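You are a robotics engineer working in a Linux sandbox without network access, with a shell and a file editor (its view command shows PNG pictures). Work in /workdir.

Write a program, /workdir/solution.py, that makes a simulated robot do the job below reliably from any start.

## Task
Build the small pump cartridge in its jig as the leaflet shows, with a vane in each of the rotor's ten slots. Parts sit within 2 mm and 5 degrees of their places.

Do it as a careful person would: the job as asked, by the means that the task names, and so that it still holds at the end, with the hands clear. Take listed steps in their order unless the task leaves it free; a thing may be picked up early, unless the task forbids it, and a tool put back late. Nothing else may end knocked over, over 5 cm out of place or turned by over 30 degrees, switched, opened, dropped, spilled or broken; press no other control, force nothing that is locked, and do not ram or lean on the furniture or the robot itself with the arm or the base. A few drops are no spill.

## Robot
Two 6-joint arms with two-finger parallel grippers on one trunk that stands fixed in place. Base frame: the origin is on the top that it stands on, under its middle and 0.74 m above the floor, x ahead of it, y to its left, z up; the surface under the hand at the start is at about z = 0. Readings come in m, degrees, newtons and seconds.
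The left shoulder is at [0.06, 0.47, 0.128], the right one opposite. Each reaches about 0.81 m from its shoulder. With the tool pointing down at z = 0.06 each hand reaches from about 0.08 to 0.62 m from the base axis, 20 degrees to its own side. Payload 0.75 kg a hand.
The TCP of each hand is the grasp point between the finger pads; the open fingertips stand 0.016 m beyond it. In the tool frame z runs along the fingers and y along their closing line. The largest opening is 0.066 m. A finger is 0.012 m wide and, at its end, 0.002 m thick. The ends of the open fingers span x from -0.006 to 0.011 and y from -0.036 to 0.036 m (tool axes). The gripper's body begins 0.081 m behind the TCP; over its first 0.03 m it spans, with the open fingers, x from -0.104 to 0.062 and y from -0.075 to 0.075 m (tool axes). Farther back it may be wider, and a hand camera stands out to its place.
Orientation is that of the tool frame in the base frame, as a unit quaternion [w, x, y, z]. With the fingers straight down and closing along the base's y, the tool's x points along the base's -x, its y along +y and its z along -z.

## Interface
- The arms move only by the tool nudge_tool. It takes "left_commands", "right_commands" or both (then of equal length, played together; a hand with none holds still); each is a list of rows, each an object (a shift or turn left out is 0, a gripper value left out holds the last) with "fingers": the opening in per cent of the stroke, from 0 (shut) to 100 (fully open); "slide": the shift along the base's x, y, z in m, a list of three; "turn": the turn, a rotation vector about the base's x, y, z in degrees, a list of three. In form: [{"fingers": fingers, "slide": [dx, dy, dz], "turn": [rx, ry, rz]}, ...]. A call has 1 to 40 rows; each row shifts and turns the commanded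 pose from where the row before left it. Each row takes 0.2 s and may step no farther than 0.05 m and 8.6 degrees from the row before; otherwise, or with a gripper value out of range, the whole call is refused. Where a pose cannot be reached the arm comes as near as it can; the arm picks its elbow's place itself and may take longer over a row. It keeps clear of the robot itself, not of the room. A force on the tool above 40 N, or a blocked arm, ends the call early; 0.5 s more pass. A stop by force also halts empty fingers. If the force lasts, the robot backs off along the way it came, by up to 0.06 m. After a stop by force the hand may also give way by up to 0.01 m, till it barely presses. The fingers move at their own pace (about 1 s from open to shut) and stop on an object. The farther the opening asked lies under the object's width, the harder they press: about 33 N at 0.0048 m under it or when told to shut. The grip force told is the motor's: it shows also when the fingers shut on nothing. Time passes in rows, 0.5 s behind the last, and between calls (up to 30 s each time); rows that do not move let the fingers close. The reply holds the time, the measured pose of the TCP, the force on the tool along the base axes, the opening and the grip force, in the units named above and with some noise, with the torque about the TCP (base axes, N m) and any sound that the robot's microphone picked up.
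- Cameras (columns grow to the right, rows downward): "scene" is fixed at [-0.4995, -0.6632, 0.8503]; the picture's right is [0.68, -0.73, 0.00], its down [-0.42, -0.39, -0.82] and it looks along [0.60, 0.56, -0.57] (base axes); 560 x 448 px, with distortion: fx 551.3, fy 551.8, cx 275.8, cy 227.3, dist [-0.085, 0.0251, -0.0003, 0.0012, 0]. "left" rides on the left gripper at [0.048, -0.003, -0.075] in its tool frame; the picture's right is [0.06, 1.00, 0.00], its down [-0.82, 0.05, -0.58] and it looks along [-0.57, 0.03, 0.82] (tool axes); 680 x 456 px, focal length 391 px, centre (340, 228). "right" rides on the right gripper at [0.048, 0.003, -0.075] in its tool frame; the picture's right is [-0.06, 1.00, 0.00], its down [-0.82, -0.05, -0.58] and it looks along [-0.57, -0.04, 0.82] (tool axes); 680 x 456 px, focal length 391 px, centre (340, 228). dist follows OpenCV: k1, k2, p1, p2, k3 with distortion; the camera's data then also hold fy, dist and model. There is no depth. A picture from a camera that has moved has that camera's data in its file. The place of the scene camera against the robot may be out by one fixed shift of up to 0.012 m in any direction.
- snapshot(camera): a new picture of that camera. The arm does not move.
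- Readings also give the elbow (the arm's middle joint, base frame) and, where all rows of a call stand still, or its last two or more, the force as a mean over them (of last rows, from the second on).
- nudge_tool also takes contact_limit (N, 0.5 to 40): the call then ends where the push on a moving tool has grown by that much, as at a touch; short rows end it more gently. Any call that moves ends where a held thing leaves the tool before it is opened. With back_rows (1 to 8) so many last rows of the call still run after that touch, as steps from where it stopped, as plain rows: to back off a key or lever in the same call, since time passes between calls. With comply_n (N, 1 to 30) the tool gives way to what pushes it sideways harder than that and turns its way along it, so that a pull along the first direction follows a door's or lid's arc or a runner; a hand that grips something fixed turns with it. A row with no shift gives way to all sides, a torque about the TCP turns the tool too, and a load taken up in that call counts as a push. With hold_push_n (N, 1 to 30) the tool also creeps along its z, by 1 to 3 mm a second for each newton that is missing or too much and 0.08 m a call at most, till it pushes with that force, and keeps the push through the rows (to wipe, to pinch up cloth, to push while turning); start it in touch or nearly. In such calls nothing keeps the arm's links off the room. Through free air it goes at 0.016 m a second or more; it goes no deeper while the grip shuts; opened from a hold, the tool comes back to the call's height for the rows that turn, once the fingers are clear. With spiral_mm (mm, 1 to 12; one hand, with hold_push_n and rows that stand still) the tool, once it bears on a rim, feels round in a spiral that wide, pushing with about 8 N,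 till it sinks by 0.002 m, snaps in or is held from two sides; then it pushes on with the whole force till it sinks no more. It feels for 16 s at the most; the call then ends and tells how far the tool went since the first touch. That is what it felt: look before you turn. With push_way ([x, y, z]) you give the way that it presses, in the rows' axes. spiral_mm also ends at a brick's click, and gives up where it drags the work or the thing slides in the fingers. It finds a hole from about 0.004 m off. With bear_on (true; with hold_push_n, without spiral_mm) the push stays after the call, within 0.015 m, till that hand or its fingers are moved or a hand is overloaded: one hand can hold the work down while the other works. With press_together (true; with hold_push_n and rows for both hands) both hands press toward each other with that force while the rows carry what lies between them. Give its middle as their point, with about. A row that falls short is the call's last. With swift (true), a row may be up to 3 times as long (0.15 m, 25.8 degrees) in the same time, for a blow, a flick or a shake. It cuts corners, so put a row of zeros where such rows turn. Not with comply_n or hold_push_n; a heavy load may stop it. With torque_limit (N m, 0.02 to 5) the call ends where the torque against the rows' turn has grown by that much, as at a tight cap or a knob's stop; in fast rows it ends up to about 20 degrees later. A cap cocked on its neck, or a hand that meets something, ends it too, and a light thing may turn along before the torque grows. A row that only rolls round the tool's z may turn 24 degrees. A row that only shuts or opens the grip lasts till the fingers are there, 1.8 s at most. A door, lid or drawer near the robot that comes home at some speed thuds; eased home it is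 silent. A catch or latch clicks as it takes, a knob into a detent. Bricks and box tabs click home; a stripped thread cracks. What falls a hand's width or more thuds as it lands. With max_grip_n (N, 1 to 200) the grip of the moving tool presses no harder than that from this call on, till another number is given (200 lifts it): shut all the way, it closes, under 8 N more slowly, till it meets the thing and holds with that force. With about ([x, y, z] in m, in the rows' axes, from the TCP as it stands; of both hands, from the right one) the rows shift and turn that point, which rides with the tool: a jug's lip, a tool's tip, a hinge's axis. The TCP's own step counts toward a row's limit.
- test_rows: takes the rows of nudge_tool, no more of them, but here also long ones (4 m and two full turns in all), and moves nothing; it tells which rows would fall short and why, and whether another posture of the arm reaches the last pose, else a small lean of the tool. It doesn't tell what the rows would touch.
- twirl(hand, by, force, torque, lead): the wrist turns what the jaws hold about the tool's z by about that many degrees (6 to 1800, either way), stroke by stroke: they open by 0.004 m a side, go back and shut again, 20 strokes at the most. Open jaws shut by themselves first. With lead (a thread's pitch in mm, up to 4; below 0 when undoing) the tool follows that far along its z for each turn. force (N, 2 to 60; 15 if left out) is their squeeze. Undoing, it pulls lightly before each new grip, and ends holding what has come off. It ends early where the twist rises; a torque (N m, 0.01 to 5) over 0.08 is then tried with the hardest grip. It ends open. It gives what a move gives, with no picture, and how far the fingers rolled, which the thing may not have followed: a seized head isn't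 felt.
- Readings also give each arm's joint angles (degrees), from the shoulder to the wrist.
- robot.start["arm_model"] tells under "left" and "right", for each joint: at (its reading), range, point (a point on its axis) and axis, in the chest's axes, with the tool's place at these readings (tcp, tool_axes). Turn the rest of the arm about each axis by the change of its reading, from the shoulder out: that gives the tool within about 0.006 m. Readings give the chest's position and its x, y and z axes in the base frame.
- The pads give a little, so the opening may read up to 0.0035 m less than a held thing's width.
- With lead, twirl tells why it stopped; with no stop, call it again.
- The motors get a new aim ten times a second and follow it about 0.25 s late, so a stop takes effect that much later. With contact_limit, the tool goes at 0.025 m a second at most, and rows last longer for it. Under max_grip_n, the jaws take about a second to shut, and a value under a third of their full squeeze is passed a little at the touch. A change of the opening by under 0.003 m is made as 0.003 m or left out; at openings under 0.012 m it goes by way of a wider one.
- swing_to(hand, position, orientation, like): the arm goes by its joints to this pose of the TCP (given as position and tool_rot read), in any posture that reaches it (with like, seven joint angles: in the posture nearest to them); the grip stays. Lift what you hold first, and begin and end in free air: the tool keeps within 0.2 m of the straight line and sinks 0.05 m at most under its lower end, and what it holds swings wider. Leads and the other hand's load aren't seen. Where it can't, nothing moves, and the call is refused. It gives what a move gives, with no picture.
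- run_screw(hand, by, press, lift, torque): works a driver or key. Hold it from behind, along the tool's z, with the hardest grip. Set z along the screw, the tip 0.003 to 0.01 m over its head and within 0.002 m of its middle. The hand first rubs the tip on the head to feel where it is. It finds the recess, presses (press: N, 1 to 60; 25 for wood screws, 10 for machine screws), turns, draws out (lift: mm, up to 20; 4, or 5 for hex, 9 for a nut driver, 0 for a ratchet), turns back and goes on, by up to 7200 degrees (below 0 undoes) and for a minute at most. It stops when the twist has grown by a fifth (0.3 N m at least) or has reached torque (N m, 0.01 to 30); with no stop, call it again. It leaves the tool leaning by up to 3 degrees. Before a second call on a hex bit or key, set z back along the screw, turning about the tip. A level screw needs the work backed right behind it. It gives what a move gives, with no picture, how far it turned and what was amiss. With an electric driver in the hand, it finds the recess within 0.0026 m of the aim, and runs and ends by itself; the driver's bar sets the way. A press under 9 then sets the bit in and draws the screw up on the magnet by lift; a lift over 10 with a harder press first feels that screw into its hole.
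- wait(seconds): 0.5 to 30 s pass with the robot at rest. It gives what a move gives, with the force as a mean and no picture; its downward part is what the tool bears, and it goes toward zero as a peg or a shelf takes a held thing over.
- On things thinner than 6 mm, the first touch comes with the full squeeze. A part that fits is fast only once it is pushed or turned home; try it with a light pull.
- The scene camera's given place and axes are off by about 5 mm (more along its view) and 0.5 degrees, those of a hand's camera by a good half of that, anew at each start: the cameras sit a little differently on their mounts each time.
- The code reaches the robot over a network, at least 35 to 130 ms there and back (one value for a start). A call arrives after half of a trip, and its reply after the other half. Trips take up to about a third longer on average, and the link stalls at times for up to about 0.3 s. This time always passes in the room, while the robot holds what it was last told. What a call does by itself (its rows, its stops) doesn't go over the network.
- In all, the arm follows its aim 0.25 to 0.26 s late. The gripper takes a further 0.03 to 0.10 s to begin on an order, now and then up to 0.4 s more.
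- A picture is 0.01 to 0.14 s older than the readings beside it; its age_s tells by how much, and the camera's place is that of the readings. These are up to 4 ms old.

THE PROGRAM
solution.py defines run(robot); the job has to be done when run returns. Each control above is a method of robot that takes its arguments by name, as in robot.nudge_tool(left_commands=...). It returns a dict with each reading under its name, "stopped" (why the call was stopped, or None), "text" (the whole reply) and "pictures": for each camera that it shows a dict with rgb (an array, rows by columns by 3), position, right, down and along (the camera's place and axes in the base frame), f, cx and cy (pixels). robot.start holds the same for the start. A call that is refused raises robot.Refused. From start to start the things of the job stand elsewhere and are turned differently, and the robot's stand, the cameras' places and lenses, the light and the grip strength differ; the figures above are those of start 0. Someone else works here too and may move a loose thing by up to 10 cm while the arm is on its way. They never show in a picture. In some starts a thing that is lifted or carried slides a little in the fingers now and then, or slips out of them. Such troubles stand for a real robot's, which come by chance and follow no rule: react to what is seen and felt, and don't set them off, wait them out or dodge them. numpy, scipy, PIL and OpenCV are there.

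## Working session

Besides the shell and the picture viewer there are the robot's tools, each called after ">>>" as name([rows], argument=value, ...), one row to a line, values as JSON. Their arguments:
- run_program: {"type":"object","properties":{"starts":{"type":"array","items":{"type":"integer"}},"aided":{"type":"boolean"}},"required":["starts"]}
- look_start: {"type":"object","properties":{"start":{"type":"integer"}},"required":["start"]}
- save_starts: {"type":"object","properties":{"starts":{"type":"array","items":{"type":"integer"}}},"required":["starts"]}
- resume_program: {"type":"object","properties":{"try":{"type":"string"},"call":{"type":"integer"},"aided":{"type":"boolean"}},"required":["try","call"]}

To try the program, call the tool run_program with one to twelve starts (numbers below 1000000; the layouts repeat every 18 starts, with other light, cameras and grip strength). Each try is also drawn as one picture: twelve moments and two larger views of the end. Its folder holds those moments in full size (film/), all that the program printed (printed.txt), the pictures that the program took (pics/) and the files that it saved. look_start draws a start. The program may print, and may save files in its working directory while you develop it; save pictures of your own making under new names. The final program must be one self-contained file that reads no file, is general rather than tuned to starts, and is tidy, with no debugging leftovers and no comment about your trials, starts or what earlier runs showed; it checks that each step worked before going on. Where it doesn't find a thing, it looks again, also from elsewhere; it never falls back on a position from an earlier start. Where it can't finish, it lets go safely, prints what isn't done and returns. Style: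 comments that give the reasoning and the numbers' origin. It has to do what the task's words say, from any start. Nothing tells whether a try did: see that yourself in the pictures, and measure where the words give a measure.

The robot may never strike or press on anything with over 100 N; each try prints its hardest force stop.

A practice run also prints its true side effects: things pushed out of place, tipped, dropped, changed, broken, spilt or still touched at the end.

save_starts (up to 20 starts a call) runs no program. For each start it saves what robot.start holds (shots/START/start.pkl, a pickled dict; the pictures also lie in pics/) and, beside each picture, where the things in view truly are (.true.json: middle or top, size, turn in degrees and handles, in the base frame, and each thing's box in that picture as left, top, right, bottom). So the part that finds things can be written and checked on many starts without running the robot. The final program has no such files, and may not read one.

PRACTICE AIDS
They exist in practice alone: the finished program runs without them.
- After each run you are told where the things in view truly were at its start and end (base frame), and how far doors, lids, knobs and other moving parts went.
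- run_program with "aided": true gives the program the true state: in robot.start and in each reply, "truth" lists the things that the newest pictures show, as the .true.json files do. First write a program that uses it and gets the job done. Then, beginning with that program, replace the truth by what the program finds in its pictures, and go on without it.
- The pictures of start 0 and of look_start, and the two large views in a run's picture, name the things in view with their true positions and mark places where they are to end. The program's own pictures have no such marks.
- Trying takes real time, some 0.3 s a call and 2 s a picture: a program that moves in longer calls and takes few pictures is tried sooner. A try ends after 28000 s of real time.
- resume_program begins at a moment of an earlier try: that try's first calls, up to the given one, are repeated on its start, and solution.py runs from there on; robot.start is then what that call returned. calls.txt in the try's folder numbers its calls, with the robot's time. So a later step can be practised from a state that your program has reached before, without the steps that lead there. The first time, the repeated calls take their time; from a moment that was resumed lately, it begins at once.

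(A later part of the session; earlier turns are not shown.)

```bash
cd /workdir && cat src/a_head.py src/b_shapes.py src/c_vision.py
```

```text
"""Builds the small pump cartridge: rotor, cam ring, ten vanes, inlet cover.

Lengths are in mm and angles in degrees; poses are 4x4 matrices in the base frame.
"""
import copy
from collections import namedtuple

import cv2
import numpy as np
from scipy.optimize import least_squares
from scipy.spatial.transform import Rotation

UP = np.array([0.0, 0.0, 1.0])


class Trouble(Exception):
    """A step that could not be done."""


# ---------------------------------------------------------------- poses

def rot(vector):
    """Rotation matrix of a rotation vector in degrees."""
    return cv2.Rodrigues(np.radians(np.asarray(vector, float)))[0]


def rotvec(matrix):
    return Rotation.from_matrix(matrix[:3, :3]).as_rotvec(degrees=True)


def pose(place=(0, 0, 0), axes=None):
    T = np.eye(4)
    T[:3, 3] = place
    if axes is not None:
        T[:3, :3] = axes
    return T


def level(place, yaw):
    """An upright pose."""
    return pose(place, rot(UP * yaw))


def inv(T):
    return pose(-T[:3, :3].T @ T[:3, 3], T[:3, :3].T)


def apply(T, points):
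    return np.asarray(points, float) @ T[:3, :3].T + T[:3, 3]


def nudged(T, twist):
    """T shifted by twist[:3] and turned about its own origin by twist[3:], along the outer axes."""
    return pose(T[:3, 3] + twist[:3], rot(twist[3:]) @ T[:3, :3])


def twist_to(T, goal):
    """The twist with which nudged() takes T to goal."""
    return np.r_[goal[:3, 3] - T[:3, 3], rotvec(goal[:3, :3] @ T[:3, :3].T)]


def raised(T, height):
    return pose(T[:3, 3] + UP * height, T[:3, :3])


def yaw_of(T):
    return np.degrees(np.arctan2(T[1, 0] - T[0, 1], T[0, 0] + T[1, 1]))


def tilt_of(T):
    return np.degrees(np.arccos(np.clip(T[2, 2], -1, 1)))


def wrap(angle, period=360.0):
    return (angle + period / 2) % period - period / 2


def polar(radius, angle, z=0.0):
    return np.array([radius * np.cos(np.radians(angle)), radius * np.sin(np.radians(angle)), z])


def bearing(vector):
    return np.degrees(np.arctan2(vector[1], vector[0]))


def norm(vector):
    return float(np.linalg.norm(vector))


def unit(vectors):
    return vectors / np.maximum(np.linalg.norm(vectors, axis=-1, keepdims=True), 1e-9)


def pointing_down(yaw, lean=0.0):
    """Tool axes with the fingers down. The camera then looks along the bearing yaw;
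    a positive lean swings the fingertips back under it, so that it looks more steeply."""
    return rot(UP * yaw) @ rot([0, 180 + lean, 0])



# ---------------------------------------------------------------- what the things look like
# All sizes were measured in close pictures from many sides. Each thing has its origin in
# the middle of its underside; x runs through the dowel pins (or their holes, or a slot).

PLATE_TOP = 30.0
SHAFT_TOP = 71.0
PIN_TOP = 75.0
PIN_X = 38.8
BODY = 34.0                       # height of the rotor, the ring and the vanes
STACK_TOP = PLATE_TOP + BODY
ROTOR_RADIUS = 31.0
SLOT_PITCH = 36.0
SLOT_FOOT = 20.7                  # radius at which a slot begins
RING_RADIUS = 46.0
RING_BORE = (31.7, 34.5)          # half axes of the cam
BOSS_RADIUS, BOSS_TOP = 18.3, 28.0
VANE_WIDTH, VANE_THICKNESS = 9.6, 2.8
BLOCK_TOP = 16.0
POCKETS = [np.array([x, y, 4.0]) for x in (-19.0, 19.0) for y in (-60.0, -30.0, 0.0, 30.0, 60.0)]
BOLT_HOLES = [polar(40.0, angle)[:2] for angle in (48, 132, 228, 312)]
PIN_HOLES = [(-PIN_X, 0.0), (PIN_X, 0.0)]
FINGERTIP = np.array([3.5, 0.0, 15.3])   # middle of the pads' end, in the tool frame

# edges: rows of (point, tangent, dark), where dark is 1 if the left side is the darker one,
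#     -1 if the right side is, and 0 if that depends on the light
# posts: upright cylinders (x, y, radius, from z, to z), whose outline depends on the viewer
# solid: tells which points lie inside, so that hidden edges are left out
# faces: heights of the edges that are seen from anywhere above, used in searching
# period: the turn after which the thing looks the same
Shape = namedtuple("Shape", "name edges posts solid faces period")


def arc(radius, z, centre=(0, 0), span=(0, 360), dark=0, spacing=2.0):
    """Edge samples on a level circle or ellipse, anticlockwise."""
    a, b = np.broadcast_to(radius, 2)
    count = max(3, int(np.radians(span[1] - span[0]) * a / spacing))
    t = np.radians(span[0] + (span[1] - span[0]) * (np.arange(count) + 0.5) / count)
    points = np.c_[centre[0] + a * np.cos(t), centre[1] + b * np.sin(t), np.full(count, z)]
    return np.c_[points, unit(np.c_[-a * np.sin(t), b * np.cos(t), 0 * t]), np.full(count, dark)]


def line(start, end, dark=0, spacing=2.0):
    start, way = np.array(start, float), np.subtract(end, start)
    count = max(2, int(norm(way) / spacing))
    points = start + np.outer((np.arange(count) + 0.5) / count, way)
    return np.c_[points, np.tile(unit(way), (count, 1)), np.full(count, dark)]


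def rectangle(half_x, half_y, z, corner, dark=0, spacing=2.0):
    """The four sides of a level rectangle without its corners, anticlockwise."""
    sides = [line([half_x, corner - half_y, z], [half_x, half_y - corner, z], dark, spacing),
             line([half_x - corner, half_y, z], [corner - half_x, half_y, z], dark, spacing)]
    return repeated(sides, (0, 180))


def moved(edges, T):
    return np.c_[apply(T, edges[:, :3]), edges[:, 3:6] @ T[:3, :3].T, edges[:, 6]]


def repeated(pieces, angles):
    return np.vstack([moved(np.vstack(pieces), level((0, 0, 0), angle)) for angle in angles])


def in_post(points, radius, top, centre=(0, 0), bottom=-1.0):
    """Solids are kept 0.3 mm small, so that they do not hide their own edges."""
    x, y, z = np.moveaxis(points, -1, 0)
    return (np.hypot(x - centre[0], y - centre[1]) < radius - 0.3) & (z > bottom) & (z < top - 0.3)


def in_box(points, half_x, half_y, top):
    x, y, z = np.moveaxis(points, -1, 0)
    return (abs(x) < half_x - 0.3) & (abs(y) < half_y - 0.3) & (z > 0.3) & (z < top - 0.3)


def jig_shape():
    port = [arc(34.3, PLATE_TOP, span=(25, 65), dark=1), arc(31.3, PLATE_TOP, span=(25, 65), dark=-1),
            arc(1.5, PLATE_TOP, polar(32.8, 64.9), (95, 215), dark=1),
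            arc(1.5, PLATE_TOP, polar(32.8, 25.1), (235, 355), dark=1)]
    edges = [arc(45.66, PLATE_TOP, spacing=3), arc(6.24, SHAFT_TOP), repeated(port, (0, 90, 180, 270)),
             rectangle(51.7, 64.7, 12.0, corner=12, spacing=4)]
    edges += [arc(2.08, PLATE_TOP, hole, dark=1, spacing=1.3) for hole in BOLT_HOLES]
    posts = [(0, 0, 8.64, 33, SHAFT_TOP - 3)] + [(x, y, 2.41, 33, PIN_TOP - 2) for x, y in PIN_HOLES]

    def solid(p):
        return (in_post(p, RING_RADIUS - 0.3, PLATE_TOP) | in_post(p, 8.4, SHAFT_TOP - 1)
                | in_post(abs(p), 2.2, PIN_TOP, PIN_HOLES[1]))
    return Shape("jig", np.vstack(edges), posts, solid, (12.0, PLATE_TOP), 180)


def rotor_shape():
    half = 1.9
    sector = [arc(30.65, BODY, span=(5, 31)), arc(ROTOR_RADIUS, 0, span=(5, 31), spacing=4),
              line([SLOT_FOOT, 1.4, BODY], [SLOT_FOOT, -1.4, BODY], spacing=0.9),
              line([SLOT_FOOT + 0.7, -half, BODY], [30, -half, BODY], spacing=1.2),
              line([30, half, BODY], [SLOT_FOOT + 0.7, half, BODY], spacing=1.2)]
    edges = np.vstack([arc(9.5, BODY), repeated(sector, np.arange(10) * SLOT_PITCH)])
    return Shape("rotor", edges, [(0, 0, ROTOR_RADIUS, 2, BODY - 2)],
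                 lambda p: in_post(p, ROTOR_RADIUS - 0.3, BODY), (BODY,), SLOT_PITCH)


def ring_shape():
    edges = [arc(45.6, BODY, spacing=3), arc(RING_RADIUS, 0, spacing=5),
             arc((32.4, 35.15), BODY, spacing=3), arc(RING_BORE, 0, spacing=5)]
    edges += [arc(2.8, BODY, hole, dark=1, spacing=1.2) for hole in BOLT_HOLES + PIN_HOLES]

    def solid(p):
        in_bore = np.hypot(p[..., 0] / RING_BORE[0], p[..., 1] / RING_BORE[1]) < 1.02
        return in_post(p, RING_RADIUS - 0.3, BODY) & ~in_bore
    return Shape("ring", np.vstack(edges), [(0, 0, RING_RADIUS, 2, BODY - 2)], solid, (BODY,), 180)


def cover_shape():
    top, notch_x, notch_y = 12.0, 13.8, 34.7
    half = [arc(45.7, top, span=(-70, 70), spacing=3), arc(RING_RADIUS, 0, span=(-70, 70), spacing=5),
            line([-12, notch_y, top], [12, notch_y, top])]
    half += [line([x, notch_y + 0.5, top], [x, 43, top], spacing=1.4) for x in (-notch_x, notch_x)]
    edges = [repeated(half, (0, 180)), arc(BOSS_RADIUS - 0.3, BOSS_TOP, spacing=3),
             arc(BOSS_RADIUS, top, spacing=4), arc(11.0, BOSS_TOP, spacing=3), arc(9.0, BOSS_TOP, spacing=3)]
    edges += [arc(2.8, top, hole, dark=1, spacing=1.2) for hole in BOLT_HOLES + PIN_HOLES]

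    def solid(p):
        in_notch = (abs(p[..., 0]) < notch_x + 0.3) & (abs(p[..., 1]) > notch_y - 0.3)
        return in_post(p, RING_RADIUS - 0.3, top) & ~in_notch | in_post(p, BOSS_RADIUS - 0.3, BOSS_TOP)
    return Shape("cover", np.vstack(edges), [(0, 0, BOSS_RADIUS, top + 1, BOSS_TOP - 1)], solid,
                 (top, BOSS_TOP), 180)


def block_shape():
    mouth = rectangle(5.75, 2.5, BLOCK_TOP, corner=0.6)
    edges = [rectangle(36, 77, BLOCK_TOP, corner=7, spacing=3), rectangle(36, 77, 0, corner=7, dark=1, spacing=4)]
    edges += [moved(mouth, pose([x, y, 0])) for x, y, _ in POCKETS]
    return Shape("block", np.vstack(edges), [], lambda p: in_box(p, 36, 77, BLOCK_TOP), (BLOCK_TOP,), 180)


def vane_shape():
    x, y = VANE_WIDTH / 2, VANE_THICKNESS / 2
    edges = [rectangle(x, y, z, corner=0.4, spacing=0.6) for z in (0, BODY)]
    edges += [line([i, j, 1], [i, j, BODY - 1], spacing=1.5) for i in (-x, x) for j in (-y, y)]
    return Shape("vane", np.vstack(edges), [], lambda p: in_box(p, x, y, BODY), (BODY,), 180)


def finger_corners(opening, side):
    """Corners of a finger's outline as its own camera sees it, in the tool frame."""
    corners = np.array([[-17.93, 4.56, -30.0], [-1.52, 0, 15.3], [8.48, 0, 15.3], [8.48, 1.55, 15.3],
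                        [14.39, 15.33, -15.0]])
    return (corners + [0, opening / 2, 0]) * [1, side, 1]


def finger_shape(opening):
    edges = []
    for side in (-1, 1):
        corners = finger_corners(opening, side)
        for a, b, spacing in zip(corners, corners[1:], (1.6, 0.6, 0.5, 1.2)):
            edges.append(line(a + 0.12 * (b - a), b - 0.12 * (b - a), dark=-side, spacing=spacing))
    return Shape("fingers", np.vstack(edges), [], lambda p: np.zeros(p.shape[:-1], bool), (), 360)


JIG, ROTOR, RING, COVER = jig_shape(), rotor_shape(), ring_shape(), cover_shape()
BLOCK, VANE = block_shape(), vane_shape()


# ---------------------------------------------------------------- finding things in a picture

Sighting = namedtuple("Sighting", "pose score seen")   # score: how well the edges agree, 0 to 1


class View:
    """A picture from a hand's camera, with the pose of that camera."""

    def __init__(self, picture, tool, mount, opening):
        self.rgb = picture["rgb"].astype(np.float32)
        self.smooth = cv2.GaussianBlur(self.rgb, (0, 0), 0.7)
        self.focal = picture["f"]
        self.middle = np.array([picture["cx"], picture["cy"]]) - 0.5
        self.size = np.array(self.rgb.shape[1::-1])
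        self.tool, self.mount = tool, mount
        self.free = np.ones(self.rgb.shape[:2], np.uint8)
        if opening is not None:
            self.mask_fingers(opening)

    @property
    def camera(self):
        return self.tool @ self.mount

    def foreseen(self, tool):
        """The same view from another pose of the tool, to tell what would be seen from there."""
        view = copy.copy(self)
        view.tool = tool
        return view

    def mask_fingers(self, opening):
        """Each finger hides a wedge, and its carriage all that lies beside and below that."""
        for side in (-1, 1):
            corners = finger_corners(opening, side)
            outline = self.project(apply(self.tool, corners))
            root = outline[-2] + 1.9 * (outline[-1] - outline[-2])
            outward = 900 * unit(self.project(apply(self.tool, corners[-1] + [0, side, 0])) - outline[-1])
            polygon = np.vstack([outline[1] + 3 * (outline[0] - outline[1]), outline[1:-1], root,
                                 root + outward, root + outward + [0, 900]])
            cv2.fillPoly(self.free, [np.round(polygon).astype(np.int32)], 0)
        self.free = cv2.erode(self.free, np.ones((5, 5), np.uint8))

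    def project(self, points):
        local = apply(inv(self.camera), points)
        return local[..., :2] / np.maximum(local[..., 2:], 1.0) * self.focal + self.middle

    def shows(self, pixels, border=3):
        inside = ((pixels > border) & (pixels < self.size - 1 - border)).all(-1)
        column, row = np.moveaxis(np.clip(pixels, 0, self.size - 1).astype(int), -1, 0)
        return inside & (self.free[row, column] > 0)

    def colours(self, pixels, picture=None):
        pixels = pixels.astype(np.float32)
        return cv2.remap(self.smooth if picture is None else picture, pixels[..., 0], pixels[..., 1],
                         cv2.INTER_CUBIC, borderMode=cv2.BORDER_REPLICATE)

    def unhidden(self, points, bodies):
        """Which points have a clear line to the camera past the bodies (shape, pose)."""
        ways = unit(self.camera[:3, 3] - points)
        clear = self.shows(self.project(points))
        for shape, T in bodies:
            first = np.maximum(((apply(T, UP * 20) - points) * ways).sum(1) - 55, 0)
            rays = points[:, None] + (first[:, None] + np.r_[1.2, 2, 3, 4.5, 6:110:2])[..., None] * ways[:, None]
            clear[clear] = ~shape.solid(apply(inv(T), rays[clear])).any(1)
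        return clear

    def outline(self, shape, T, others=()):
        """The edge samples that should be seen: their points in the thing's frame, their
        pixels, the direction to their left in the picture and their dark side."""
        edges = [shape.edges]
        eye = apply(inv(T), self.camera[:3, 3])
        for x, y, radius, low, high in shape.posts:
            way = eye[:2] - (x, y)
            spread = np.degrees(np.arccos(min(1.0, radius / norm(way))))
            for angle in bearing(way) + np.array([-spread, spread]):
                foot = polar(radius, angle) + (x, y, 0)
                edges.append(line(foot + UP * low, foot + UP * high, spacing=3))
        edges = np.vstack(edges)
        edges = edges[self.unhidden(apply(T, edges[:, :3]), [(shape, T), *others])]
        pixels = self.project(apply(T, edges[:, :3]))
        along = unit(self.project(apply(T, edges[:, :3] + 0.1 * edges[:, 3:6])) - pixels)
        return edges[:, :3], pixels, along[:, ::-1] * [1, -1], edges[:, 6]

    def nearest_edges(self, pixels, normals, dark, reach):
        """Offset and contrast of the best edge within reach pixels across each sample."""
        across = np.arange(-reach - 1, reach + 1.01, 0.5)
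        spots = pixels[:, None] + across[:, None] * normals[:, None]
        colours = self.colours(spots)
        slope = colours[:, 2:] - colours[:, :-2]
        contrast = np.linalg.norm(slope, axis=2) * (slope.sum(2) * dark[:, None] <= 0)
        before, here, after = contrast[:, :-2], contrast[:, 1:-1], contrast[:, 2:]
        across = across[2:-2]
        peaks = (here >= before) & (here >= after) & self.shows(spots[:, 2:-2], 1)
        merit = np.sqrt(here) * peaks * np.exp(-0.5 * (across / (0.8 * reach)) ** 2)
        best = np.arange(len(pixels)), merit.argmax(1)
        bend = np.minimum(before[best] - 2 * here[best] + after[best], -1e-6)
        offset = across[best[1]] + 0.5 * np.clip(0.5 * (before[best] - after[best]) / bend, -0.5, 0.5)
        return offset, here[best] * (merit[best] > 0)

    def agreement(self, pixels, normals, dark):
        """The share of samples that lie on an edge of their own direction, less those across one."""
        offset, contrast = self.nearest_edges(pixels, normals, dark, 2.5)
        spots = pixels + offset[:, None] * normals
        along = normals[:, ::-1] * [1, -1]
        sides = self.colours(spots[:, None] + 0.5 * np.stack([along, -along], 1))
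        lengthwise = ((sides[:, 0] - sides[:, 1]) ** 2).sum(1)
        straight = (contrast ** 2 - lengthwise) / (contrast ** 2 + lengthwise + 25)
        return float(np.mean(straight * np.exp(-0.5 * offset ** 2)))

    def fit(self, shape, guess, slack, others=(), reaches=(6, 4, 3, 2, 2), start=None):
        """Pulls a thing's outline onto the picture's edges. slack holds how far the pose may
        lie from the guess: along and about the guess's own x, y and z."""
        T = guess if start is None else start
        stiffness = 1.0 / np.square(slack)
        for reach in reaches:
            points, pixels, normals, dark = self.outline(shape, T, others)
            if len(points) < 12:
                return Sighting(T, 0.0, 0)
            offset, contrast = self.nearest_edges(pixels, normals, dark, reach)
            found = pixels + offset[:, None] * normals
            trust = np.clip((contrast - 4) / 20, 0, 1)

            def misses(twist):
                return ((self.project(apply(guess @ nudged(np.eye(4), twist), points)) - found) * normals).sum(1)
            twist = twist_to(np.eye(4), inv(guess) @ T)
            miss = misses(twist)
            slopes = np.column_stack([(misses(twist + step) - miss) / 0.01 for step in 0.01 * np.eye(6)])
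            change = np.zeros(6)
            for scale in (reach / 2, reach / 4, reach / 5):
                weighted = slopes.T * (trust / (1 + ((miss + slopes @ change) / scale) ** 2))
                change = -np.linalg.solve(weighted @ slopes + np.diag(stiffness), weighted @ miss + stiffness * twist)
            T = guess @ nudged(np.eye(4), twist + change)
        points, pixels, normals, dark = self.outline(shape, T, others)
        if len(points) < 12:
            return Sighting(T, 0.0, 0)
        return Sighting(T, self.agreement(pixels, normals, dark), len(points))

    def edge_directions(self, frame, z, grid):
        """The picture as seen from straight above on one plane, reduced to the direction of
        its edges: a complex number of twice that angle, so that either polarity counts."""
        x, y = np.meshgrid(grid, grid)
        pixels = self.project(apply(frame, np.dstack([x, y, np.full(x.shape, z)])))
        distance = norm(apply(frame, UP * z) - self.camera[:3, 3])
        blurred = cv2.GaussianBlur(self.rgb, (0, 0), max(0.6, 0.45 * (grid[1] - grid[0]) * self.focal / distance))
        plan = self.colours(pixels, blurred)
        slope = (cv2.Sobel(plan, -1, 1, 0) + 1j * cv2.Sobel(plan, -1, 0, 1)) / 8
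        shown = cv2.erode(self.shows(pixels).astype(np.uint8), np.ones((3, 3), np.uint8))
        return (slope ** 2).sum(2) / ((abs(slope) ** 2).sum(2) + 40) * shown

    def search(self, shape, frame, radius, yaws, count=1, cell=1.2):
        """The likeliest poses of a thing that stands on the frame's plane within radius of
        its origin, by correlating edge directions."""
        half = int((radius + np.hypot(*shape.edges[:, :2].T).max()) / cell) + 2
        size = cv2.getOptimalDFTSize(2 * half)
        grid = (np.arange(size) - half) * cell
        spectra = [np.fft.fft2(self.edge_directions(frame, z, grid)) for z in shape.faces]
        scores = []
        for yaw in yaws:
            total = 0
            for z, spectrum in zip(shape.faces, spectra):
                edges = moved(shape.edges[shape.edges[:, 2] == z], level((0, 0, 0), yaw))
                kernel = np.zeros((size, size), np.complex64)
                column, row = np.round(edges[:, :2].T / cell).astype(int)
                np.add.at(kernel, (row, column), -(edges[:, 3] + 1j * edges[:, 4]) ** 2)
                total = total + spectrum * np.fft.fft2(kernel).conj()
            scores.append(np.fft.ifft2(total).real)
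        best, best_yaw = np.max(scores, 0), np.argmax(scores, 0)
        best[np.hypot(*np.meshgrid(grid, grid)) > radius] = 0
        poses = []
        for _ in range(count):
            row, column = np.unravel_index(best.argmax(), best.shape)
            poses.append(frame @ level((grid[column], grid[row], 0), yaws[best_yaw[row, column]]))
            best[np.hypot(*np.meshgrid(grid - grid[column], grid - grid[row])) < 12] = 0
        return poses

    def find(self, shape, frame, radius, slack, yaw_range=180, others=(), count=1, cell=1.2):
        """Search, then fit; the best sighting. One that is mostly hidden counts for less."""
        reach = min(yaw_range, shape.period / 2)
        yaws = np.linspace(-reach, reach, 2 * int(reach / 3.5) + 1)
        sightings = [self.fit(shape, guess, slack, others)
                     for guess in self.search(shape, frame, radius, yaws, count, cell)]
        return max(sightings, key=lambda s: s.score * min(1.0, s.seen / (0.4 * len(shape.edges))))
```

```bash
cd /workdir && cat src/d_arm.py src/e_bench.py
```

```text
# ---------------------------------------------------------------- the arms

JOINTS = [0, 1, 3, 4, 5, 6]       # of the seven readings, the third belongs to no joint
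STROKE = 66.0
TRAVEL_HEIGHT = 150.0             # of the TCP: whatever hangs from it then clears the pins by 25 mm
BASE_LIMIT = 77.5                 # turned a degree less than this, an arm meets the robot's body


def gripper_hull(opening):
    """Points on the outside of the gripper, in the tool frame: body and camera from the robot's
    data sheet, the fingers as the camera shows them."""
    body = [[x, y, z] for x in np.linspace(-104, 62, 7) for y in np.linspace(-75, 75, 7) for z in (-81, -111)]
    camera = [[66, y, -70] for y in (-20, 0, 20)]
    fingers = [[x, side * (opening / 2 + y), z] for side in (-1, 1)
               for x, y, z in ((-2, 2, 15), (9, 2, 15), (-12, 15, -15), (14, 15, -15), (-20, 35, -45), (22, 35, -45))]
    return np.array(body + camera + fingers)


class Chain:
    """An arm's kinematics."""

    def __init__(self, model, chest):
        self.home = np.array(model["at"])[JOINTS]
        self.limits = np.array(model["range"])[JOINTS]
        self.limits[0, 1] = BASE_LIMIT
        self.limits[2, 0] += 28   # a little bend in the elbow keeps 10 mm of reach in hand
        self.points = np.array(model["point"])[JOINTS] * 1000 + chest
        self.axes = unit(np.array(model["axis"])[JOINTS])
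        self.tool = pose(np.array(model["tcp"]) * 1000 + chest,
                         Rotation.from_matrix(np.array(model["tool_axes"]).T).as_matrix())
        self.shoulder = self.points[1]

    def forward(self, angles):
        """The tool's pose and its Jacobian."""
        T, points, axes = np.eye(4), [], []
        for point, axis, change in zip(self.points, self.axes, angles - self.home):
            points.append(apply(T, point))
            axes.append(T[:3, :3] @ axis)
            turn = rot(axis * change)
            T = T @ pose(point - turn @ point, turn)
        T = T @ self.tool
        return T, np.vstack([np.radians(np.cross(axes, T[:3, 3] - np.array(points))).T, np.transpose(axes)])

    def solve(self, goal):
        """Joint angles for a pose in the elbow-up posture, or None if it is out of reach."""
        angles = self.home.copy()
        swing = bearing(goal[:3, 3] - self.shoulder) - bearing(self.tool[:3, 3] - self.shoulder)
        angles[0] += wrap(swing) * self.axes[0, 2]
        T, jacobian = self.forward(angles)
        angles[5] += wrap(yaw_of(goal @ inv(T))) * np.sign(jacobian[5, 5])
        for _ in range(16):
            T, jacobian = self.forward(angles)
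            miss = twist_to(T, goal)
            if norm(miss) < 0.01:
                return np.r_[angles[:5], wrap(angles[5])]
            change = np.linalg.solve(jacobian.T @ jacobian + 1e-3 * np.eye(6), jacobian.T @ miss)
            angles += change * min(1.0, 25 / abs(change).max())
        return None

    def margin(self, angles):
        """Degrees to the nearest joint limit."""
        return min((angles - self.limits[:, 0]).min(), (self.limits[:, 1] - angles).min())


class Arm:
    """One arm with its camera. self.pose is the TCP's reading, corrected by the joint offsets
    found so far. Every move is sent as the difference between a goal and that pose, so sag and
    friction make the arm stop short rather than overshoot."""

    def __init__(self, robot, side):
        self.robot, self.side = robot, side
        self.sign = 1 if side == "left" else -1
        self.chain = Chain(robot.start["arm_model"][side], np.array(robot.start["chest position"]) * 1000)
        self.offsets, self.calibrated = np.zeros(6), False
        along = unit(np.array([-0.5738, 0.0345 * self.sign, 0.8183]))
        down = unit(np.cross(along, [0.06 * self.sign, 0.9982, 0]))
        self.mount = pose([47.6, -2.9 * self.sign, -75.7], np.array([np.cross(down, along), down, along]).T)
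        self.note(robot.start)

    def note(self, reply):
        w, x, y, z = reply[f"{self.side}_tool_rot"]
        self.reading = pose(np.array(reply[f"{self.side}_position"]) * 1000,
                            Rotation.from_quat([x, y, z, w]).as_matrix())
        self.angles = np.array(reply[f"{self.side}_joint angles"])[JOINTS]
        self.opening = reply[f"{self.side}_gripper_width"] * 1000
        self.force = np.array(reply[f"{self.side}_force"])
        self.stopped = reply["stopped"] or next((reply[key] for key in reply if "out of reach" in key), None)
        self.reply = reply

    def corrected(self, reading, angles, offsets):
        return reading @ inv(self.chain.forward(angles)[0]) @ self.chain.forward(angles + offsets)[0]

    @property
    def pose(self):
        return self.corrected(self.reading, self.angles, self.offsets)

    # ------------------------------------------------------------ moving

    def play(self, twists, opening=None, rest=1, **options):
        """Sends one row for each twist, then some that stand still while the arm catches up."""
        rows = [{"slide": (twist[:3] / 1000).tolist(), "turn": twist[3:].tolist()} for twist in twists]
        rows += [{} for _ in range(rest)]
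        if opening is not None:
            rows[0]["fingers"] = float(np.clip(100 * opening / STROKE, 0, 100))
        for first in range(0, len(rows), 40):
            self.note(self.robot.nudge_tool(**{f"{self.side}_commands": rows[first:first + 40]}, **options))
            if self.stopped:
                break

    def shift(self, way, step=8.0, **options):
        count = max(1, int(np.ceil(norm(way) / step)))
        self.play([np.r_[way, 0, 0, 0] / count] * count, **options)

    def go(self, *goals, speed=40.0, **options):
        """Legs through the goals, eased in and out. A short leg is straight. A long one swings as
        the joints do, which keeps them inside their ranges, but its height changes evenly."""
        path, angles = [self.reading], self.angles
        for goal in goals:
            end = self.chain.solve(goal)
            if end is None:
                raise Trouble(f"the {self.side} arm cannot reach {np.round(goal[:3, 3])}")
            end = end - self.offsets
            here, there = path[-1], self.chain.forward(end)[0]
            rounding = twist_to(self.chain.forward(angles)[0], here)
            way = twist_to(here, there)
            count = int(1.5 * max(norm(way[:3]) / speed, max(norm(way[3:]), *abs(end - angles)[3:]) / 7)) + 1
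            for t in np.arange(1, count + 1) / count:
                t = t * t * (3 - 2 * t)
                T = nudged(self.chain.forward(angles + t * (end - angles))[0], rounding * (1 - t))
                even = slice(0 if norm(way[:2]) < 40 else 2, 3)
                T[even, 3] = here[even, 3] + t * way[even]
                path.append(T)
            angles = end
        twists = []
        for a, b in zip(path, path[1:]):
            twist = twist_to(a, b)
            parts = int(max(norm(twist[:3]) / 49, norm(twist[3:]) / 8.4)) + 1
            twists += [twist / parts] * parts
        self.play(twists, **options)

    def travel(self, goal, **options):
        """Up, across above everything on the bench, and down to the goal."""
        here = self.pose
        corners = [raised(T, TRAVEL_HEIGHT - T[2, 3]) for T in (here, goal) if T[2, 3] < TRAVEL_HEIGHT - 12]
        if norm((goal - here)[:2, 3]) < 25 and norm(rotvec(goal @ inv(here))) < 20:
            corners = []
        self.go(*[T for T in corners if self.chain.solve(T) is not None], goal, **options)

    def settle(self, goal, sideways, height=2.0, angle=0.8, tries=8):
        """Repeats small moves until the pose is within the given tolerances of the goal."""
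        for _ in range(tries):
            miss = twist_to(self.pose, goal)
            if norm(miss[:2]) < sideways and abs(miss[2]) < height and norm(miss[3:]) < angle:
                return True
            count = int(max(norm(miss[:3]) / 12, norm(miss[3:]) / 4)) + 1
            self.play([miss / count] * count)
        return False

    def grip(self, opening=0.0, **options):
        """Moves the fingers alone and waits until they stand still."""
        self.play([], opening, rest=2, **options)
        for _ in range(4):
            before = self.opening
            self.play([], rest=1)
            if abs(self.opening - before) < 0.3:
                break

    # ------------------------------------------------------------ choosing poses

    def strain(self, goal):
        """How awkward a pose is for the joints; infinite if it is out of reach."""
        angles = self.chain.solve(goal)
        if angles is None:
            return np.inf
        margin = self.chain.margin(angles - self.offsets)
        return np.inf if margin < 2.5 else 2 * max(0, 8 - margin) + 0.02 * abs(angles - self.angles).sum()

    def aimed_at(self, point, distance, yaw, lean):
        """The tool pose that shows a point in the free part of the picture, above the fingertips."""
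        axes = pointing_down(yaw, lean)
        ray = self.mount[:3, :3] @ unit(np.array([0, -0.2, 1]))
        return pose(point - axes @ (self.mount[:3, 3] + distance * ray), axes)

    # ------------------------------------------------------------ seeing

    def picture(self):
        self.play([], rest=1)
        return self.robot.snapshot(camera=self.side)["pictures"][self.side]

    def look(self):
        picture = self.picture()
        return View(picture, self.pose, self.mount, self.opening)

    def calibrate_mount(self, picture):
        """The camera sits some 2 mm differently each time; the open fingers' outline tells how."""
        view = View(picture, np.eye(4), self.mount, None)
        fingers = view.fit(finger_shape(self.opening), np.eye(4), [3, 3, 3, 0.25, 0.25, 0.25],
                           reaches=(30, 20, 12, 8, 5, 3, 2, 2))
        if fingers.score > 0.8:
            self.mount = inv(fingers.pose) @ self.mount
        return fingers.score > 0.8

    def calibrate_joints(self, records):
        """Finds the joint offsets under which all sightings of one thing agree and show it level
        on the bench. A record is a reading, its joint angles and the thing in the tool frame.
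        Returns the thing's pose."""
        def misses(x):
            landmark = level(x[6:9], x[9])
            errors = [twist_to(landmark, self.corrected(reading, angles, x[:6]) @ thing) / [0.4, 0.4, 0.4, 0.3, 0.3, 0.2]
                      for reading, angles, thing in records]
            return np.r_[np.ravel(errors), x[:6] / [1, 1, 1, 2, 2, 2], x[8] / 4]
        first = records[0][0] @ records[0][2]
        x = least_squares(misses, np.r_[self.offsets, first[:3, 3], yaw_of(first)], loss="soft_l1").x
        self.offsets = x[:6]
        return level(x[6:9], x[9])


# ---------------------------------------------------------------- keeping track of the bench

ROUGH = [20, 20, 10, 4, 4, 10]      # slack of a fit before the arm is calibrated
LEVEL = [20, 20, 5, 0.7, 0.7, 10]   # and after, for a thing that stands on the bench
GOOD = 0.55                         # true fits score 0.6 to 0.9, wrong ones 0.5 at the most
# Spots to look at, likely ones first; a picture from 330 mm shows about 130 mm round each.
SURVEY = {"left": [(260, 120), (260, 300), (110, 160), (390, 150), (390, 320), (110, 340), (260, 470), (400, 470)],
          "right": [(240, -100), (380, -50), (130, -150), (140, 0), (260, -250)]}
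# What the gripper has to keep clear of: half sizes of a box, the radius of a rim round it, its top.
BULK = {"jig": (0, 0, 46, PIN_TOP), "rotor": (0, 0, 31, BODY), "ring": (0, 0, 46, BODY),
        "cover": (0, 0, 46, BOSS_TOP), "block": (24, 62, 0, 38), "mast": (0, 0, 40, 500)}


class Bench:
    """Knows where things were last seen, and finds them again."""

    def __init__(self, robot):
        self.arms = [Arm(robot, "left"), Arm(robot, "right")]
        self.places = {"mast": np.eye(4)}
        self.active = None

    def use(self, arm):
        """Sends the other arm out of the way."""
        if self.active is not arm:
            for other in self.arms:
                if other is not arm:
                    other.play([])
                    other.travel(pose([250, 390 * other.sign, 240], pointing_down(0)))
            self.active = arm
            arm.play([])

    def cost(self, arm, goal, opening=STROKE, ignoring=()):
        """How awkward a pose is: for the joints, and by how near the gripper comes to things.
        The leaflet leans back at the far side of the bench, so reaching there costs too."""
        hull = apply(goal, gripper_hull(opening))
        total = arm.strain(goal) + 0.5 * max(0, (hull[:, 0] - 0.5 * hull[:, 2]).max() - 370)
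        for name, place in self.places.items():
            if name not in ignoring:
                *half, rim, top = BULK[name]
                local = apply(inv(place), hull)
                beside = np.linalg.norm(np.maximum(abs(local[:, :2]) - half, 0), axis=1) - rim
                total += 4 * max(0, 15 - np.maximum(beside, local[:, 2] - top).min())
        return total

    def viewpoint(self, arm, point, distance):
        """The most convenient pose for looking at a point, or None."""
        options = [(self.cost(arm, T) + 0.3 * abs(lean - 10), T) for lean in (10, -10, -30) for yaw in range(0, 360, 30)
                   for T in [arm.aimed_at(point, distance, yaw, lean)]]
        cost, best = min(options, key=lambda option: option[0])
        return best if cost < 80 else None

    def survey(self, shapes):
        """Looks over the bench, spot by spot, until all the shapes are found."""
        missing = list(shapes)
        for arm in sorted(self.arms, key=lambda arm: arm is not (self.active or self.arms[0])):
            for x, y in SURVEY[arm.side]:
                goal = self.viewpoint(arm, np.array([x, y, 20.0]), 330) if missing else None
                if goal is None:
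                    continue
                self.use(arm)
                arm.travel(goal, opening=STROKE)
                view = arm.look()
                for shape in list(missing):
                    sighting = view.find(shape, level((x, y, 0), 0), 220, ROUGH, count=4, cell=2.0)
                    if sighting.score > 0.62 and sighting.seen > 0.5 * len(shape.edges):
                        self.places[shape.name] = level(sighting.pose[:3, 3] * [1, 1, 0], yaw_of(sighting.pose))
                        missing.remove(shape)
        if missing:
            raise Trouble("cannot find the " + ", ".join(shape.name for shape in missing))

    def calibrate(self, arm, shape):
        """Looks at one thing from several sides to find the arm's joint offsets."""
        self.use(arm)
        records, used = [], []
        for distance in (230, 200, 190, 200, 160):
            middle = apply(self.places[shape.name], UP * shape.faces[-1])
            poses = [arm.aimed_at(middle, distance, yaw, lean) for lean in (10, -10, -25) for yaw in range(0, 360, 30)]

            def dullness(T):
                """Views from places and turns far apart tell the most."""
                apart = [norm(twist_to(T, other) * [1, 1, 1, 0.5, 0.5, 0.5]) for other in used]
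                return self.cost(arm, T) - 0.3 * min(apart + [120])
            used.append(min(poses, key=dullness))
            if self.cost(arm, used[-1]) > 80:
                continue
            arm.travel(used[-1], opening=STROKE)
            view = arm.look()
            sighting = view.find(shape, self.places[shape.name], 60, ROUGH, yaw_range=12, count=2, cell=1.5)
            if sighting.score > GOOD:
                records.append((arm.reading, arm.angles, inv(view.tool) @ sighting.pose))
                self.places[shape.name] = arm.calibrate_joints(records)
        if len(records) < 3:
            raise Trouble(f"the {arm.side} camera does not show the {shape.name} well")
        arm.calibrated = True
```

```bash
cd /workdir && cat src/f_parts.py dev/x3.py dev/harness.py dev/build.sh dev/lib.py dev/show.py
```

```text
# ---------------------------------------------------------------- rotor, ring and cover

# depth: how far the fingertips reach below the gripped top; width: what the fingers close on;
# seat: height of its underside when built in; entry: the height at which it first meets the jig
Part = namedtuple("Part", "shape top depth width opening seat entry")
PARTS = [Part(ROTOR, BODY, 18.0, 62.0, STROKE, PLATE_TOP, SHAFT_TOP),
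         Part(RING, BODY, 13.0, 13.0, 30.0, PLATE_TOP, PIN_TOP),
         Part(COVER, BOSS_TOP, 11.0, 36.6, 52.0, STACK_TOP, PIN_TOP)]
Plan = namedtuple("Plan", "cost arm grasp turn")


def grasp_at(point, depth, yaw, lean):
    """The tool pose that has the pads reach depth below a point on a thing's top."""
    axes = pointing_down(yaw, lean)
    return pose(point - UP * depth / 2 - axes @ (FINGERTIP - UP * depth / 2), axes)


def grasps_for(part):
    """Ways to hold a part, in its own frame. Rotor and boss are held across; the ring is too wide
    for that and is held by its wall. The tool may lean about the line along which it closes."""
    for lean in (0, 10, -10, 18, -18, 25, -25, 32, -32):
        for yaw in range(0, 360, 15):
            if part.shape is not RING:
                yield grasp_at(UP * part.top, part.depth, yaw, lean), 0.5 * abs(lean)
                continue
            for side in (-90, 90):
                way = polar(1, yaw + side)
                wall = (RING_RADIUS + 1 / norm(way[:2] / RING_BORE)) / 2
                yield grasp_at(UP * part.top + way * wall, part.depth, yaw, lean), 0.5 * abs(lean) + 6 * abs(way[0])


class Builder(Bench):

    def __init__(self, robot):
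        super().__init__(robot)
        self.built = []

    def stack(self, jig):
        """The parts that already sit in the jig, as bodies that hide others."""
        return [(part.shape, jig @ pose(UP * part.seat)) for part in self.built]

    def plan(self, part):
        """The best arm, grasp and turn for taking a part from its place to the jig."""
        place, jig, name = self.places[part.shape.name], self.places["jig"], part.shape.name
        best = Plan(np.inf, None, None, None)
        for arm in self.arms:
            if norm(place[:2, 3] - arm.chain.shoulder[:2]) > 680:
                continue
            for grasp, cost in grasps_for(part):
                cost += (arm is not self.active) * 5
                if cost < best.cost:
                    cost += self.cost(arm, place @ grasp, part.opening, [name])
                if cost < best.cost:
                    cost += arm.strain(raised(place @ grasp, 80))
                for turn in np.arange(90 if part.shape is ROTOR else 0, 450, part.shape.period):
                    if cost >= best.cost:
                        break
                    goal = jig @ level(UP * part.seat, turn) @ grasp
                    if part.shape is ROTOR and abs((inv(jig) @ goal)[0, 1]) > 0.6:
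                        continue    # the fingers would come down on the pins
                    total = cost + self.cost(arm, goal, part.opening, [name, "jig"]) + arm.strain(raised(goal, 60))
                    if total < best.cost:
                        best = Plan(total, arm, grasp, turn)
        if best.arm is None:
            raise Trouble(f"no arm reaches both the {name} and the jig")
        return best

    def ready(self, arm):
        self.use(arm)
        if not arm.calibrated:
            self.calibrate(arm, JIG)

    def take(self, part):
        """Returns the plan and the part's pose in the tool frame once it is lifted."""
        shape = part.shape
        plan = self.plan(part)
        arm = plan.arm
        self.ready(arm)
        goal = self.viewpoint(arm, apply(self.places[shape.name], UP * part.top), 190)
        arm.travel(goal, opening=STROKE)
        self.places[shape.name] = arm.look().find(shape, self.places[shape.name], 120, LEVEL, count=3, cell=1.5).pose
        plan = self.plan(part)
        arm = plan.arm
        print('PLAN', shape.name, plan.cost, arm.side, plan.turn, 'lean', 180 - tilt_of(plan.grasp))
        arm.travel(raised(self.places[shape.name] @ plan.grasp, part.depth + 35), opening=part.opening)
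        place = arm.look().find(shape, self.places[shape.name], 15, LEVEL, yaw_range=5).pose
        goal = place @ plan.grasp
        arm.settle(raised(goal, part.depth + 6), 0.8)
        arm.shift(twist_to(arm.pose, goal)[:3], step=4)
        arm.settle(goal, 1.5, 1.5, 2, tries=2)
        print('at grasp', twist_to(goal, arm.pose))
        arm.grip()
        print('gripped', arm.opening, twist_to(goal, arm.pose), arm.force)
        held = inv(arm.pose) @ place
        arm.shift(UP * 45, step=6)
        view = arm.look()
        sighting = view.fit(shape, view.tool @ held, [2, 2, 2, 3, 3, 3], reaches=(12, 8, 6, 4, 3, 2, 2))
        print('held', arm.opening, twist_to(view.tool @ held, sighting.pose), arm.force, PT(arm.pose))
        return plan, inv(view.tool) @ sighting.pose, view

    def fit_in(self, part):
        plan, held, view = self.take(part)
        arm, shape = plan.arm, part.shape
        del self.places[shape.name]

        def above(jig, height):
            return jig @ level(UP * height, plan.turn) @ inv(held)

        def blindness(T):
            seen = view.foreseen(T).outline(JIG, self.places["jig"], self.stack(self.places["jig"]) + [(shape, T @ held)])[0]
            return self.cost(arm, T) - len(seen) / 2 + 0.2 * norm(T[:2, 3] - over[:2, 3])
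        over = above(self.places["jig"], PIN_TOP + 20)
        arm.travel(min((nudged(over, np.r_[polar(far, angle, high), 0, 0, 0]) for far in (60, 90, 120)
                        for angle in range(0, 360, 30) for high in (0, 30)), key=blindness))
        view = arm.look()
        sighting = view.fit(shape, view.tool @ held, [2, 2, 2, 3, 3, 3], reaches=(12, 8, 6, 4, 3, 2, 2))
        print('held', arm.opening, twist_to(view.tool @ held, sighting.pose))
        held = inv(view.tool) @ sighting.pose
        jig = self.see_jig(view, [(shape, sighting.pose)])
        arm.go(above(jig, part.entry + 14), speed=20)
        arm.look()
        arm.settle(above(jig, part.entry + 3), 0.5, 1.5, 0.6)
        print('entry', twist_to(above(jig, part.entry + 3), arm.pose), arm.force)
        stop = part.seat + (part.depth + 2 if shape is RING else 0)
        for height in (part.entry - 6, max(stop, part.entry - 18), stop, stop - 2):
            arm.shift(twist_to(arm.pose, above(jig, height))[:3], step=2)
            print('down', height, twist_to(above(jig, height), arm.pose), arm.force)
            if twist_to(above(jig, height), arm.pose)[2] > 4.5:
                arm.look()
                arm.play([], rest=10, hold_push_n=8, spiral_mm=4)
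                print('spiral', twist_to(above(jig, height), arm.pose), [l for l in arm.reply['text'].split('\n') if not l.startswith(('left_', 'right_', 'chest'))])
        arm.look()
        arm.grip(part.opening if shape is not RING else 21)
        print('released', twist_to(above(jig, stop), arm.pose))
        arm.shift(UP * 45, step=6)
        self.built.append(part)
        arm.travel(self.viewpoint(arm, apply(jig, UP * STACK_TOP), 170), opening=STROKE)
        view = arm.look()
        jig = self.see_jig(view)
        seated = view.find(shape, jig @ level(UP * part.seat, plan.turn), 6, [1, 1, 5, 2, 2, 10], others=[(JIG, jig)])
        print('SEATED', shape.name, P(inv(jig) @ seated.pose), seated.score)
        if shape is ROTOR:
            self.rotor_yaw = yaw_of(inv(jig) @ seated.pose)

    def see_jig(self, view, others=()):
        jig = self.places["jig"]
        others = self.stack(jig) + list(others)
        self.places["jig"] = view.fit(JIG, jig, [4, 4, 4, 0.7, 0.7, 1.5], others, reaches=(16, 12, 8, 6, 4, 3, 2, 2)).pose
        return self.places["jig"]

def run(robot):
    b=Builder(robot)
    try:
        for a in b.arms: print('mount',a.calibrate_mount(robot.start['pictures'][a.side]),a.mount[:3,3])
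        DEV['verbose']=0
        b.survey([JIG,ROTOR,RING,COVER,BLOCK]);print({k:P(v) for k,v in b.places.items()})
        DEV['verbose']=1
        for part in PARTS[:2]: b.fit_in(part)
        pickle.dump(b.places,open('places.pkl','wb'))
        print('time',b.active.reply['time_s'],time.process_time())
        L,R=b.arms
        b.use(L);L.travel(pose([260,130,200],pointing_down(0)),opening=10);R.play([]);R.go(R.aimed_at(np.array([260,130,260.]),260,80,-60),opening=66);R.look();L.grip(66);R.look()
        L.go(pose([260,130,200],pointing_down(90)));R.look();L.go(pose([260,130,200],pointing_down(-90)));R.look()
    except Exception: print(traceback.format_exc())

# ---- DEV HARNESS (not in the final program)
import pickle, time, traceback
np.set_printoptions(linewidth=200, suppress=True, precision=2)
import builtins
_LOG = open('log.txt', 'a', buffering=1)
def print(*a, file=None, **k): builtins.print(*a, file=file or _LOG, **k)
DEV = dict(n=0, calls=0, verbose=1)
_look = Arm.look
def _dev_look(self):
    v = _look(self); DEV['n'] += 1; v.n = DEV['n']; v.side = self.side
    pickle.dump(dict(jpg=cv2.imencode('.png', v.rgb.astype(np.uint8))[1], f=v.focal, tool=v.tool, mount=self.mount, opening=self.opening, side=self.side,
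                     reading=self.reading, angles=self.angles, t=self.reply['time_s']), open('v%03d.pkl' % v.n, 'wb'))
    return v
Arm.look = _dev_look
FITS = []
def P(T): return '(%.1f %.1f %.1f y%.1f t%.1f)' % (*T[:3, 3], yaw_of(T), tilt_of(T))
def PT(T): return '(%.1f %.1f %.1f)' % tuple(T[:3, 3])
_depth = [0]
def _wrap(name):
    orig = getattr(View, name)
    def f(self, shape, *a, **k):
        _depth[0] += 1
        try: s = orig(self, shape, *a, **k)
        finally: _depth[0] -= 1
        if not _depth[0]:
            n = getattr(self, 'n', 0); FITS.append((n, shape.name, s.pose, s.score))
            pickle.dump(FITS, open('fits.pkl', 'wb'))
            if DEV['verbose']: print(' v%d %s %s %s sc %.2f n%d' % (n, name, shape.name, P(s.pose), s.score, s.seen))
        return s
    setattr(View, name, f)
_wrap('fit'); _wrap('find')
_note = Arm.note
MOVES = []
def _dev_note(self, reply):
    _note(self, reply); DEV['calls'] += 1
    with open('moves.txt', 'a') as f:
        print('%d t%.1f %s %s F%s w%.1f g%.0f %s' % (DEV['calls'], reply['time_s'], self.side[0], PT(self.pose), np.round(self.force), self.opening, reply[self.side + '_grip_force'], DEV.pop('sent', '')), file=f)
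    extra = {k: v for k, v in reply.items() if 'sound' in k or 'heard' in k}
    if self.stopped or extra: print(' !! t%.1f' % reply['time_s'], self.side, self.stopped, extra, PT(self.pose))
Arm.note = _dev_note
_play = Arm.play
def _dev_play(self, twists, opening=None, rest=1, **options):
    DEV['sent'] = 'sent %d %s %s %s' % (len(twists), np.round(np.sum(twists, 0), 1) if len(twists) else '', '' if opening is None else 'op%.1f' % opening, options or '')
    return _play(self, twists, opening, rest, **options)
Arm.play = _dev_play
#!/bin/sh
# build.sh            -> final program;  build.sh dev [extra.py] -> with the harness
cd /workdir
if [ "$1" = dev ]; then shift; cat src/*.py dev/harness.py "$@" > solution.py; else cat src/*.py > solution.py; fi
python3 -c "compile(open('solution.py').read(),'s','exec')"
"""offline helpers: loads the src files into one namespace"""
import sys,glob,pickle,time; sys.path.insert(0,'/workdir/dev')
for _f in sorted(glob.glob('/workdir/src/[a-y]_*.py')): exec(compile(open(_f).read(),_f,'exec'))
from mont import mont
np.set_printoptions(linewidth=200,suppress=True,precision=2)
def rd(r,h):
    w,x,y,z=r[h+'_tool_rot'];return pose(np.array(r[h+'_position'])*1000,Rotation.from_quat([x,y,z,w]).as_matrix())
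def nominal(h):
    s=1 if h=='left' else -1
    al=unit(np.array([-.5738,.0345*s,.8183]));ri=np.array([.06*s,.9982,0]);ri=unit(ri-al*(ri@al))
    return pose([47.6,-2.9*s,-75.7],np.array([ri,np.cross(al,ri),al]).T)
def overlay(v,items,s=2,box=None,rot180=True):
    L=[(v.outline(it[0],it[1],it[2] if len(it)>2 else ())[1]) for it in items]
    uv=np.vstack(L+[np.zeros((0,2))])
    if box is None and len(uv): lo=np.maximum(uv.min(0)-12,0).astype(int);hi=np.minimum(uv.max(0)+12,[679,455]).astype(int)
    else: box=box or (0,0,680,456);lo,hi=np.array(box[:2]),np.array(box[2:])
    im=cv2.resize(v.rgb[lo[1]:hi[1],lo[0]:hi[0]].astype(np.uint8),None,fx=s,fy=s,interpolation=cv2.INTER_CUBIC).copy()
    for k,u_ in enumerate(L):
        for u in u_: cv2.circle(im,tuple(np.round(((u-lo+.5)*s-.5)*16).astype(int)),10 if s<3 else 14,[(255,0,0),(0,255,0),(255,255,0),(255,0,255),(0,255,255)][k%5],-1,cv2.LINE_AA,4)
    return im[::-1,::-1].copy() if rot180 else im
SH={s.name:s for s in(JIG,ROTOR,RING,COVER,BLOCK,VANE)}
def view(run,n):
    d=pickle.load(open(f'/workdir/runs/{run}/v{n:03d}.pkl','rb'))
    v=View(dict(rgb=cv2.imdecode(d['jpg'],1),f=d['f'],cx=340,cy=228),d['tool'],d['mount'],d['opening']);v.d=d;return v
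def fits(run,n): return [(SH[k],T,sc) for m,k,T,sc in pickle.load(open(f'/workdir/runs/{run}/fits.pkl','rb')) if m==n and k in SH]
def P(T): return '(%.1f %.1f %.1f y%.1f t%.1f)' % (*T[:3, 3], yaw_of(T), tilt_of(T))
"""show.py cols scale [box] run:n,n,n run:n ... (n with r suffix: raw)"""
from lib import *
cols=int(sys.argv[1]);sc=float(sys.argv[2]);ims=[];box=(0,0,680,456)
for a in sys.argv[3:]:
    if ':' not in a: box=tuple(map(int,a.split(',')));continue
    run,ns=a.split(':')
    for n in ns.split(','):
        raw=n.endswith('r');n=int(n.rstrip('r'));v=view(run,n);F=[] if raw else fits(run,n)
        im=overlay(v,[(s,T,[(a,b) for a,b,_ in F if a is not s]) for s,T,_ in F],sc,box);cv2.putText(im,str(n),(4,16),0,.55,(255,0,255),2);ims.append(im)
mont(ims,cols,'/workdir/pics/m1.png')
```

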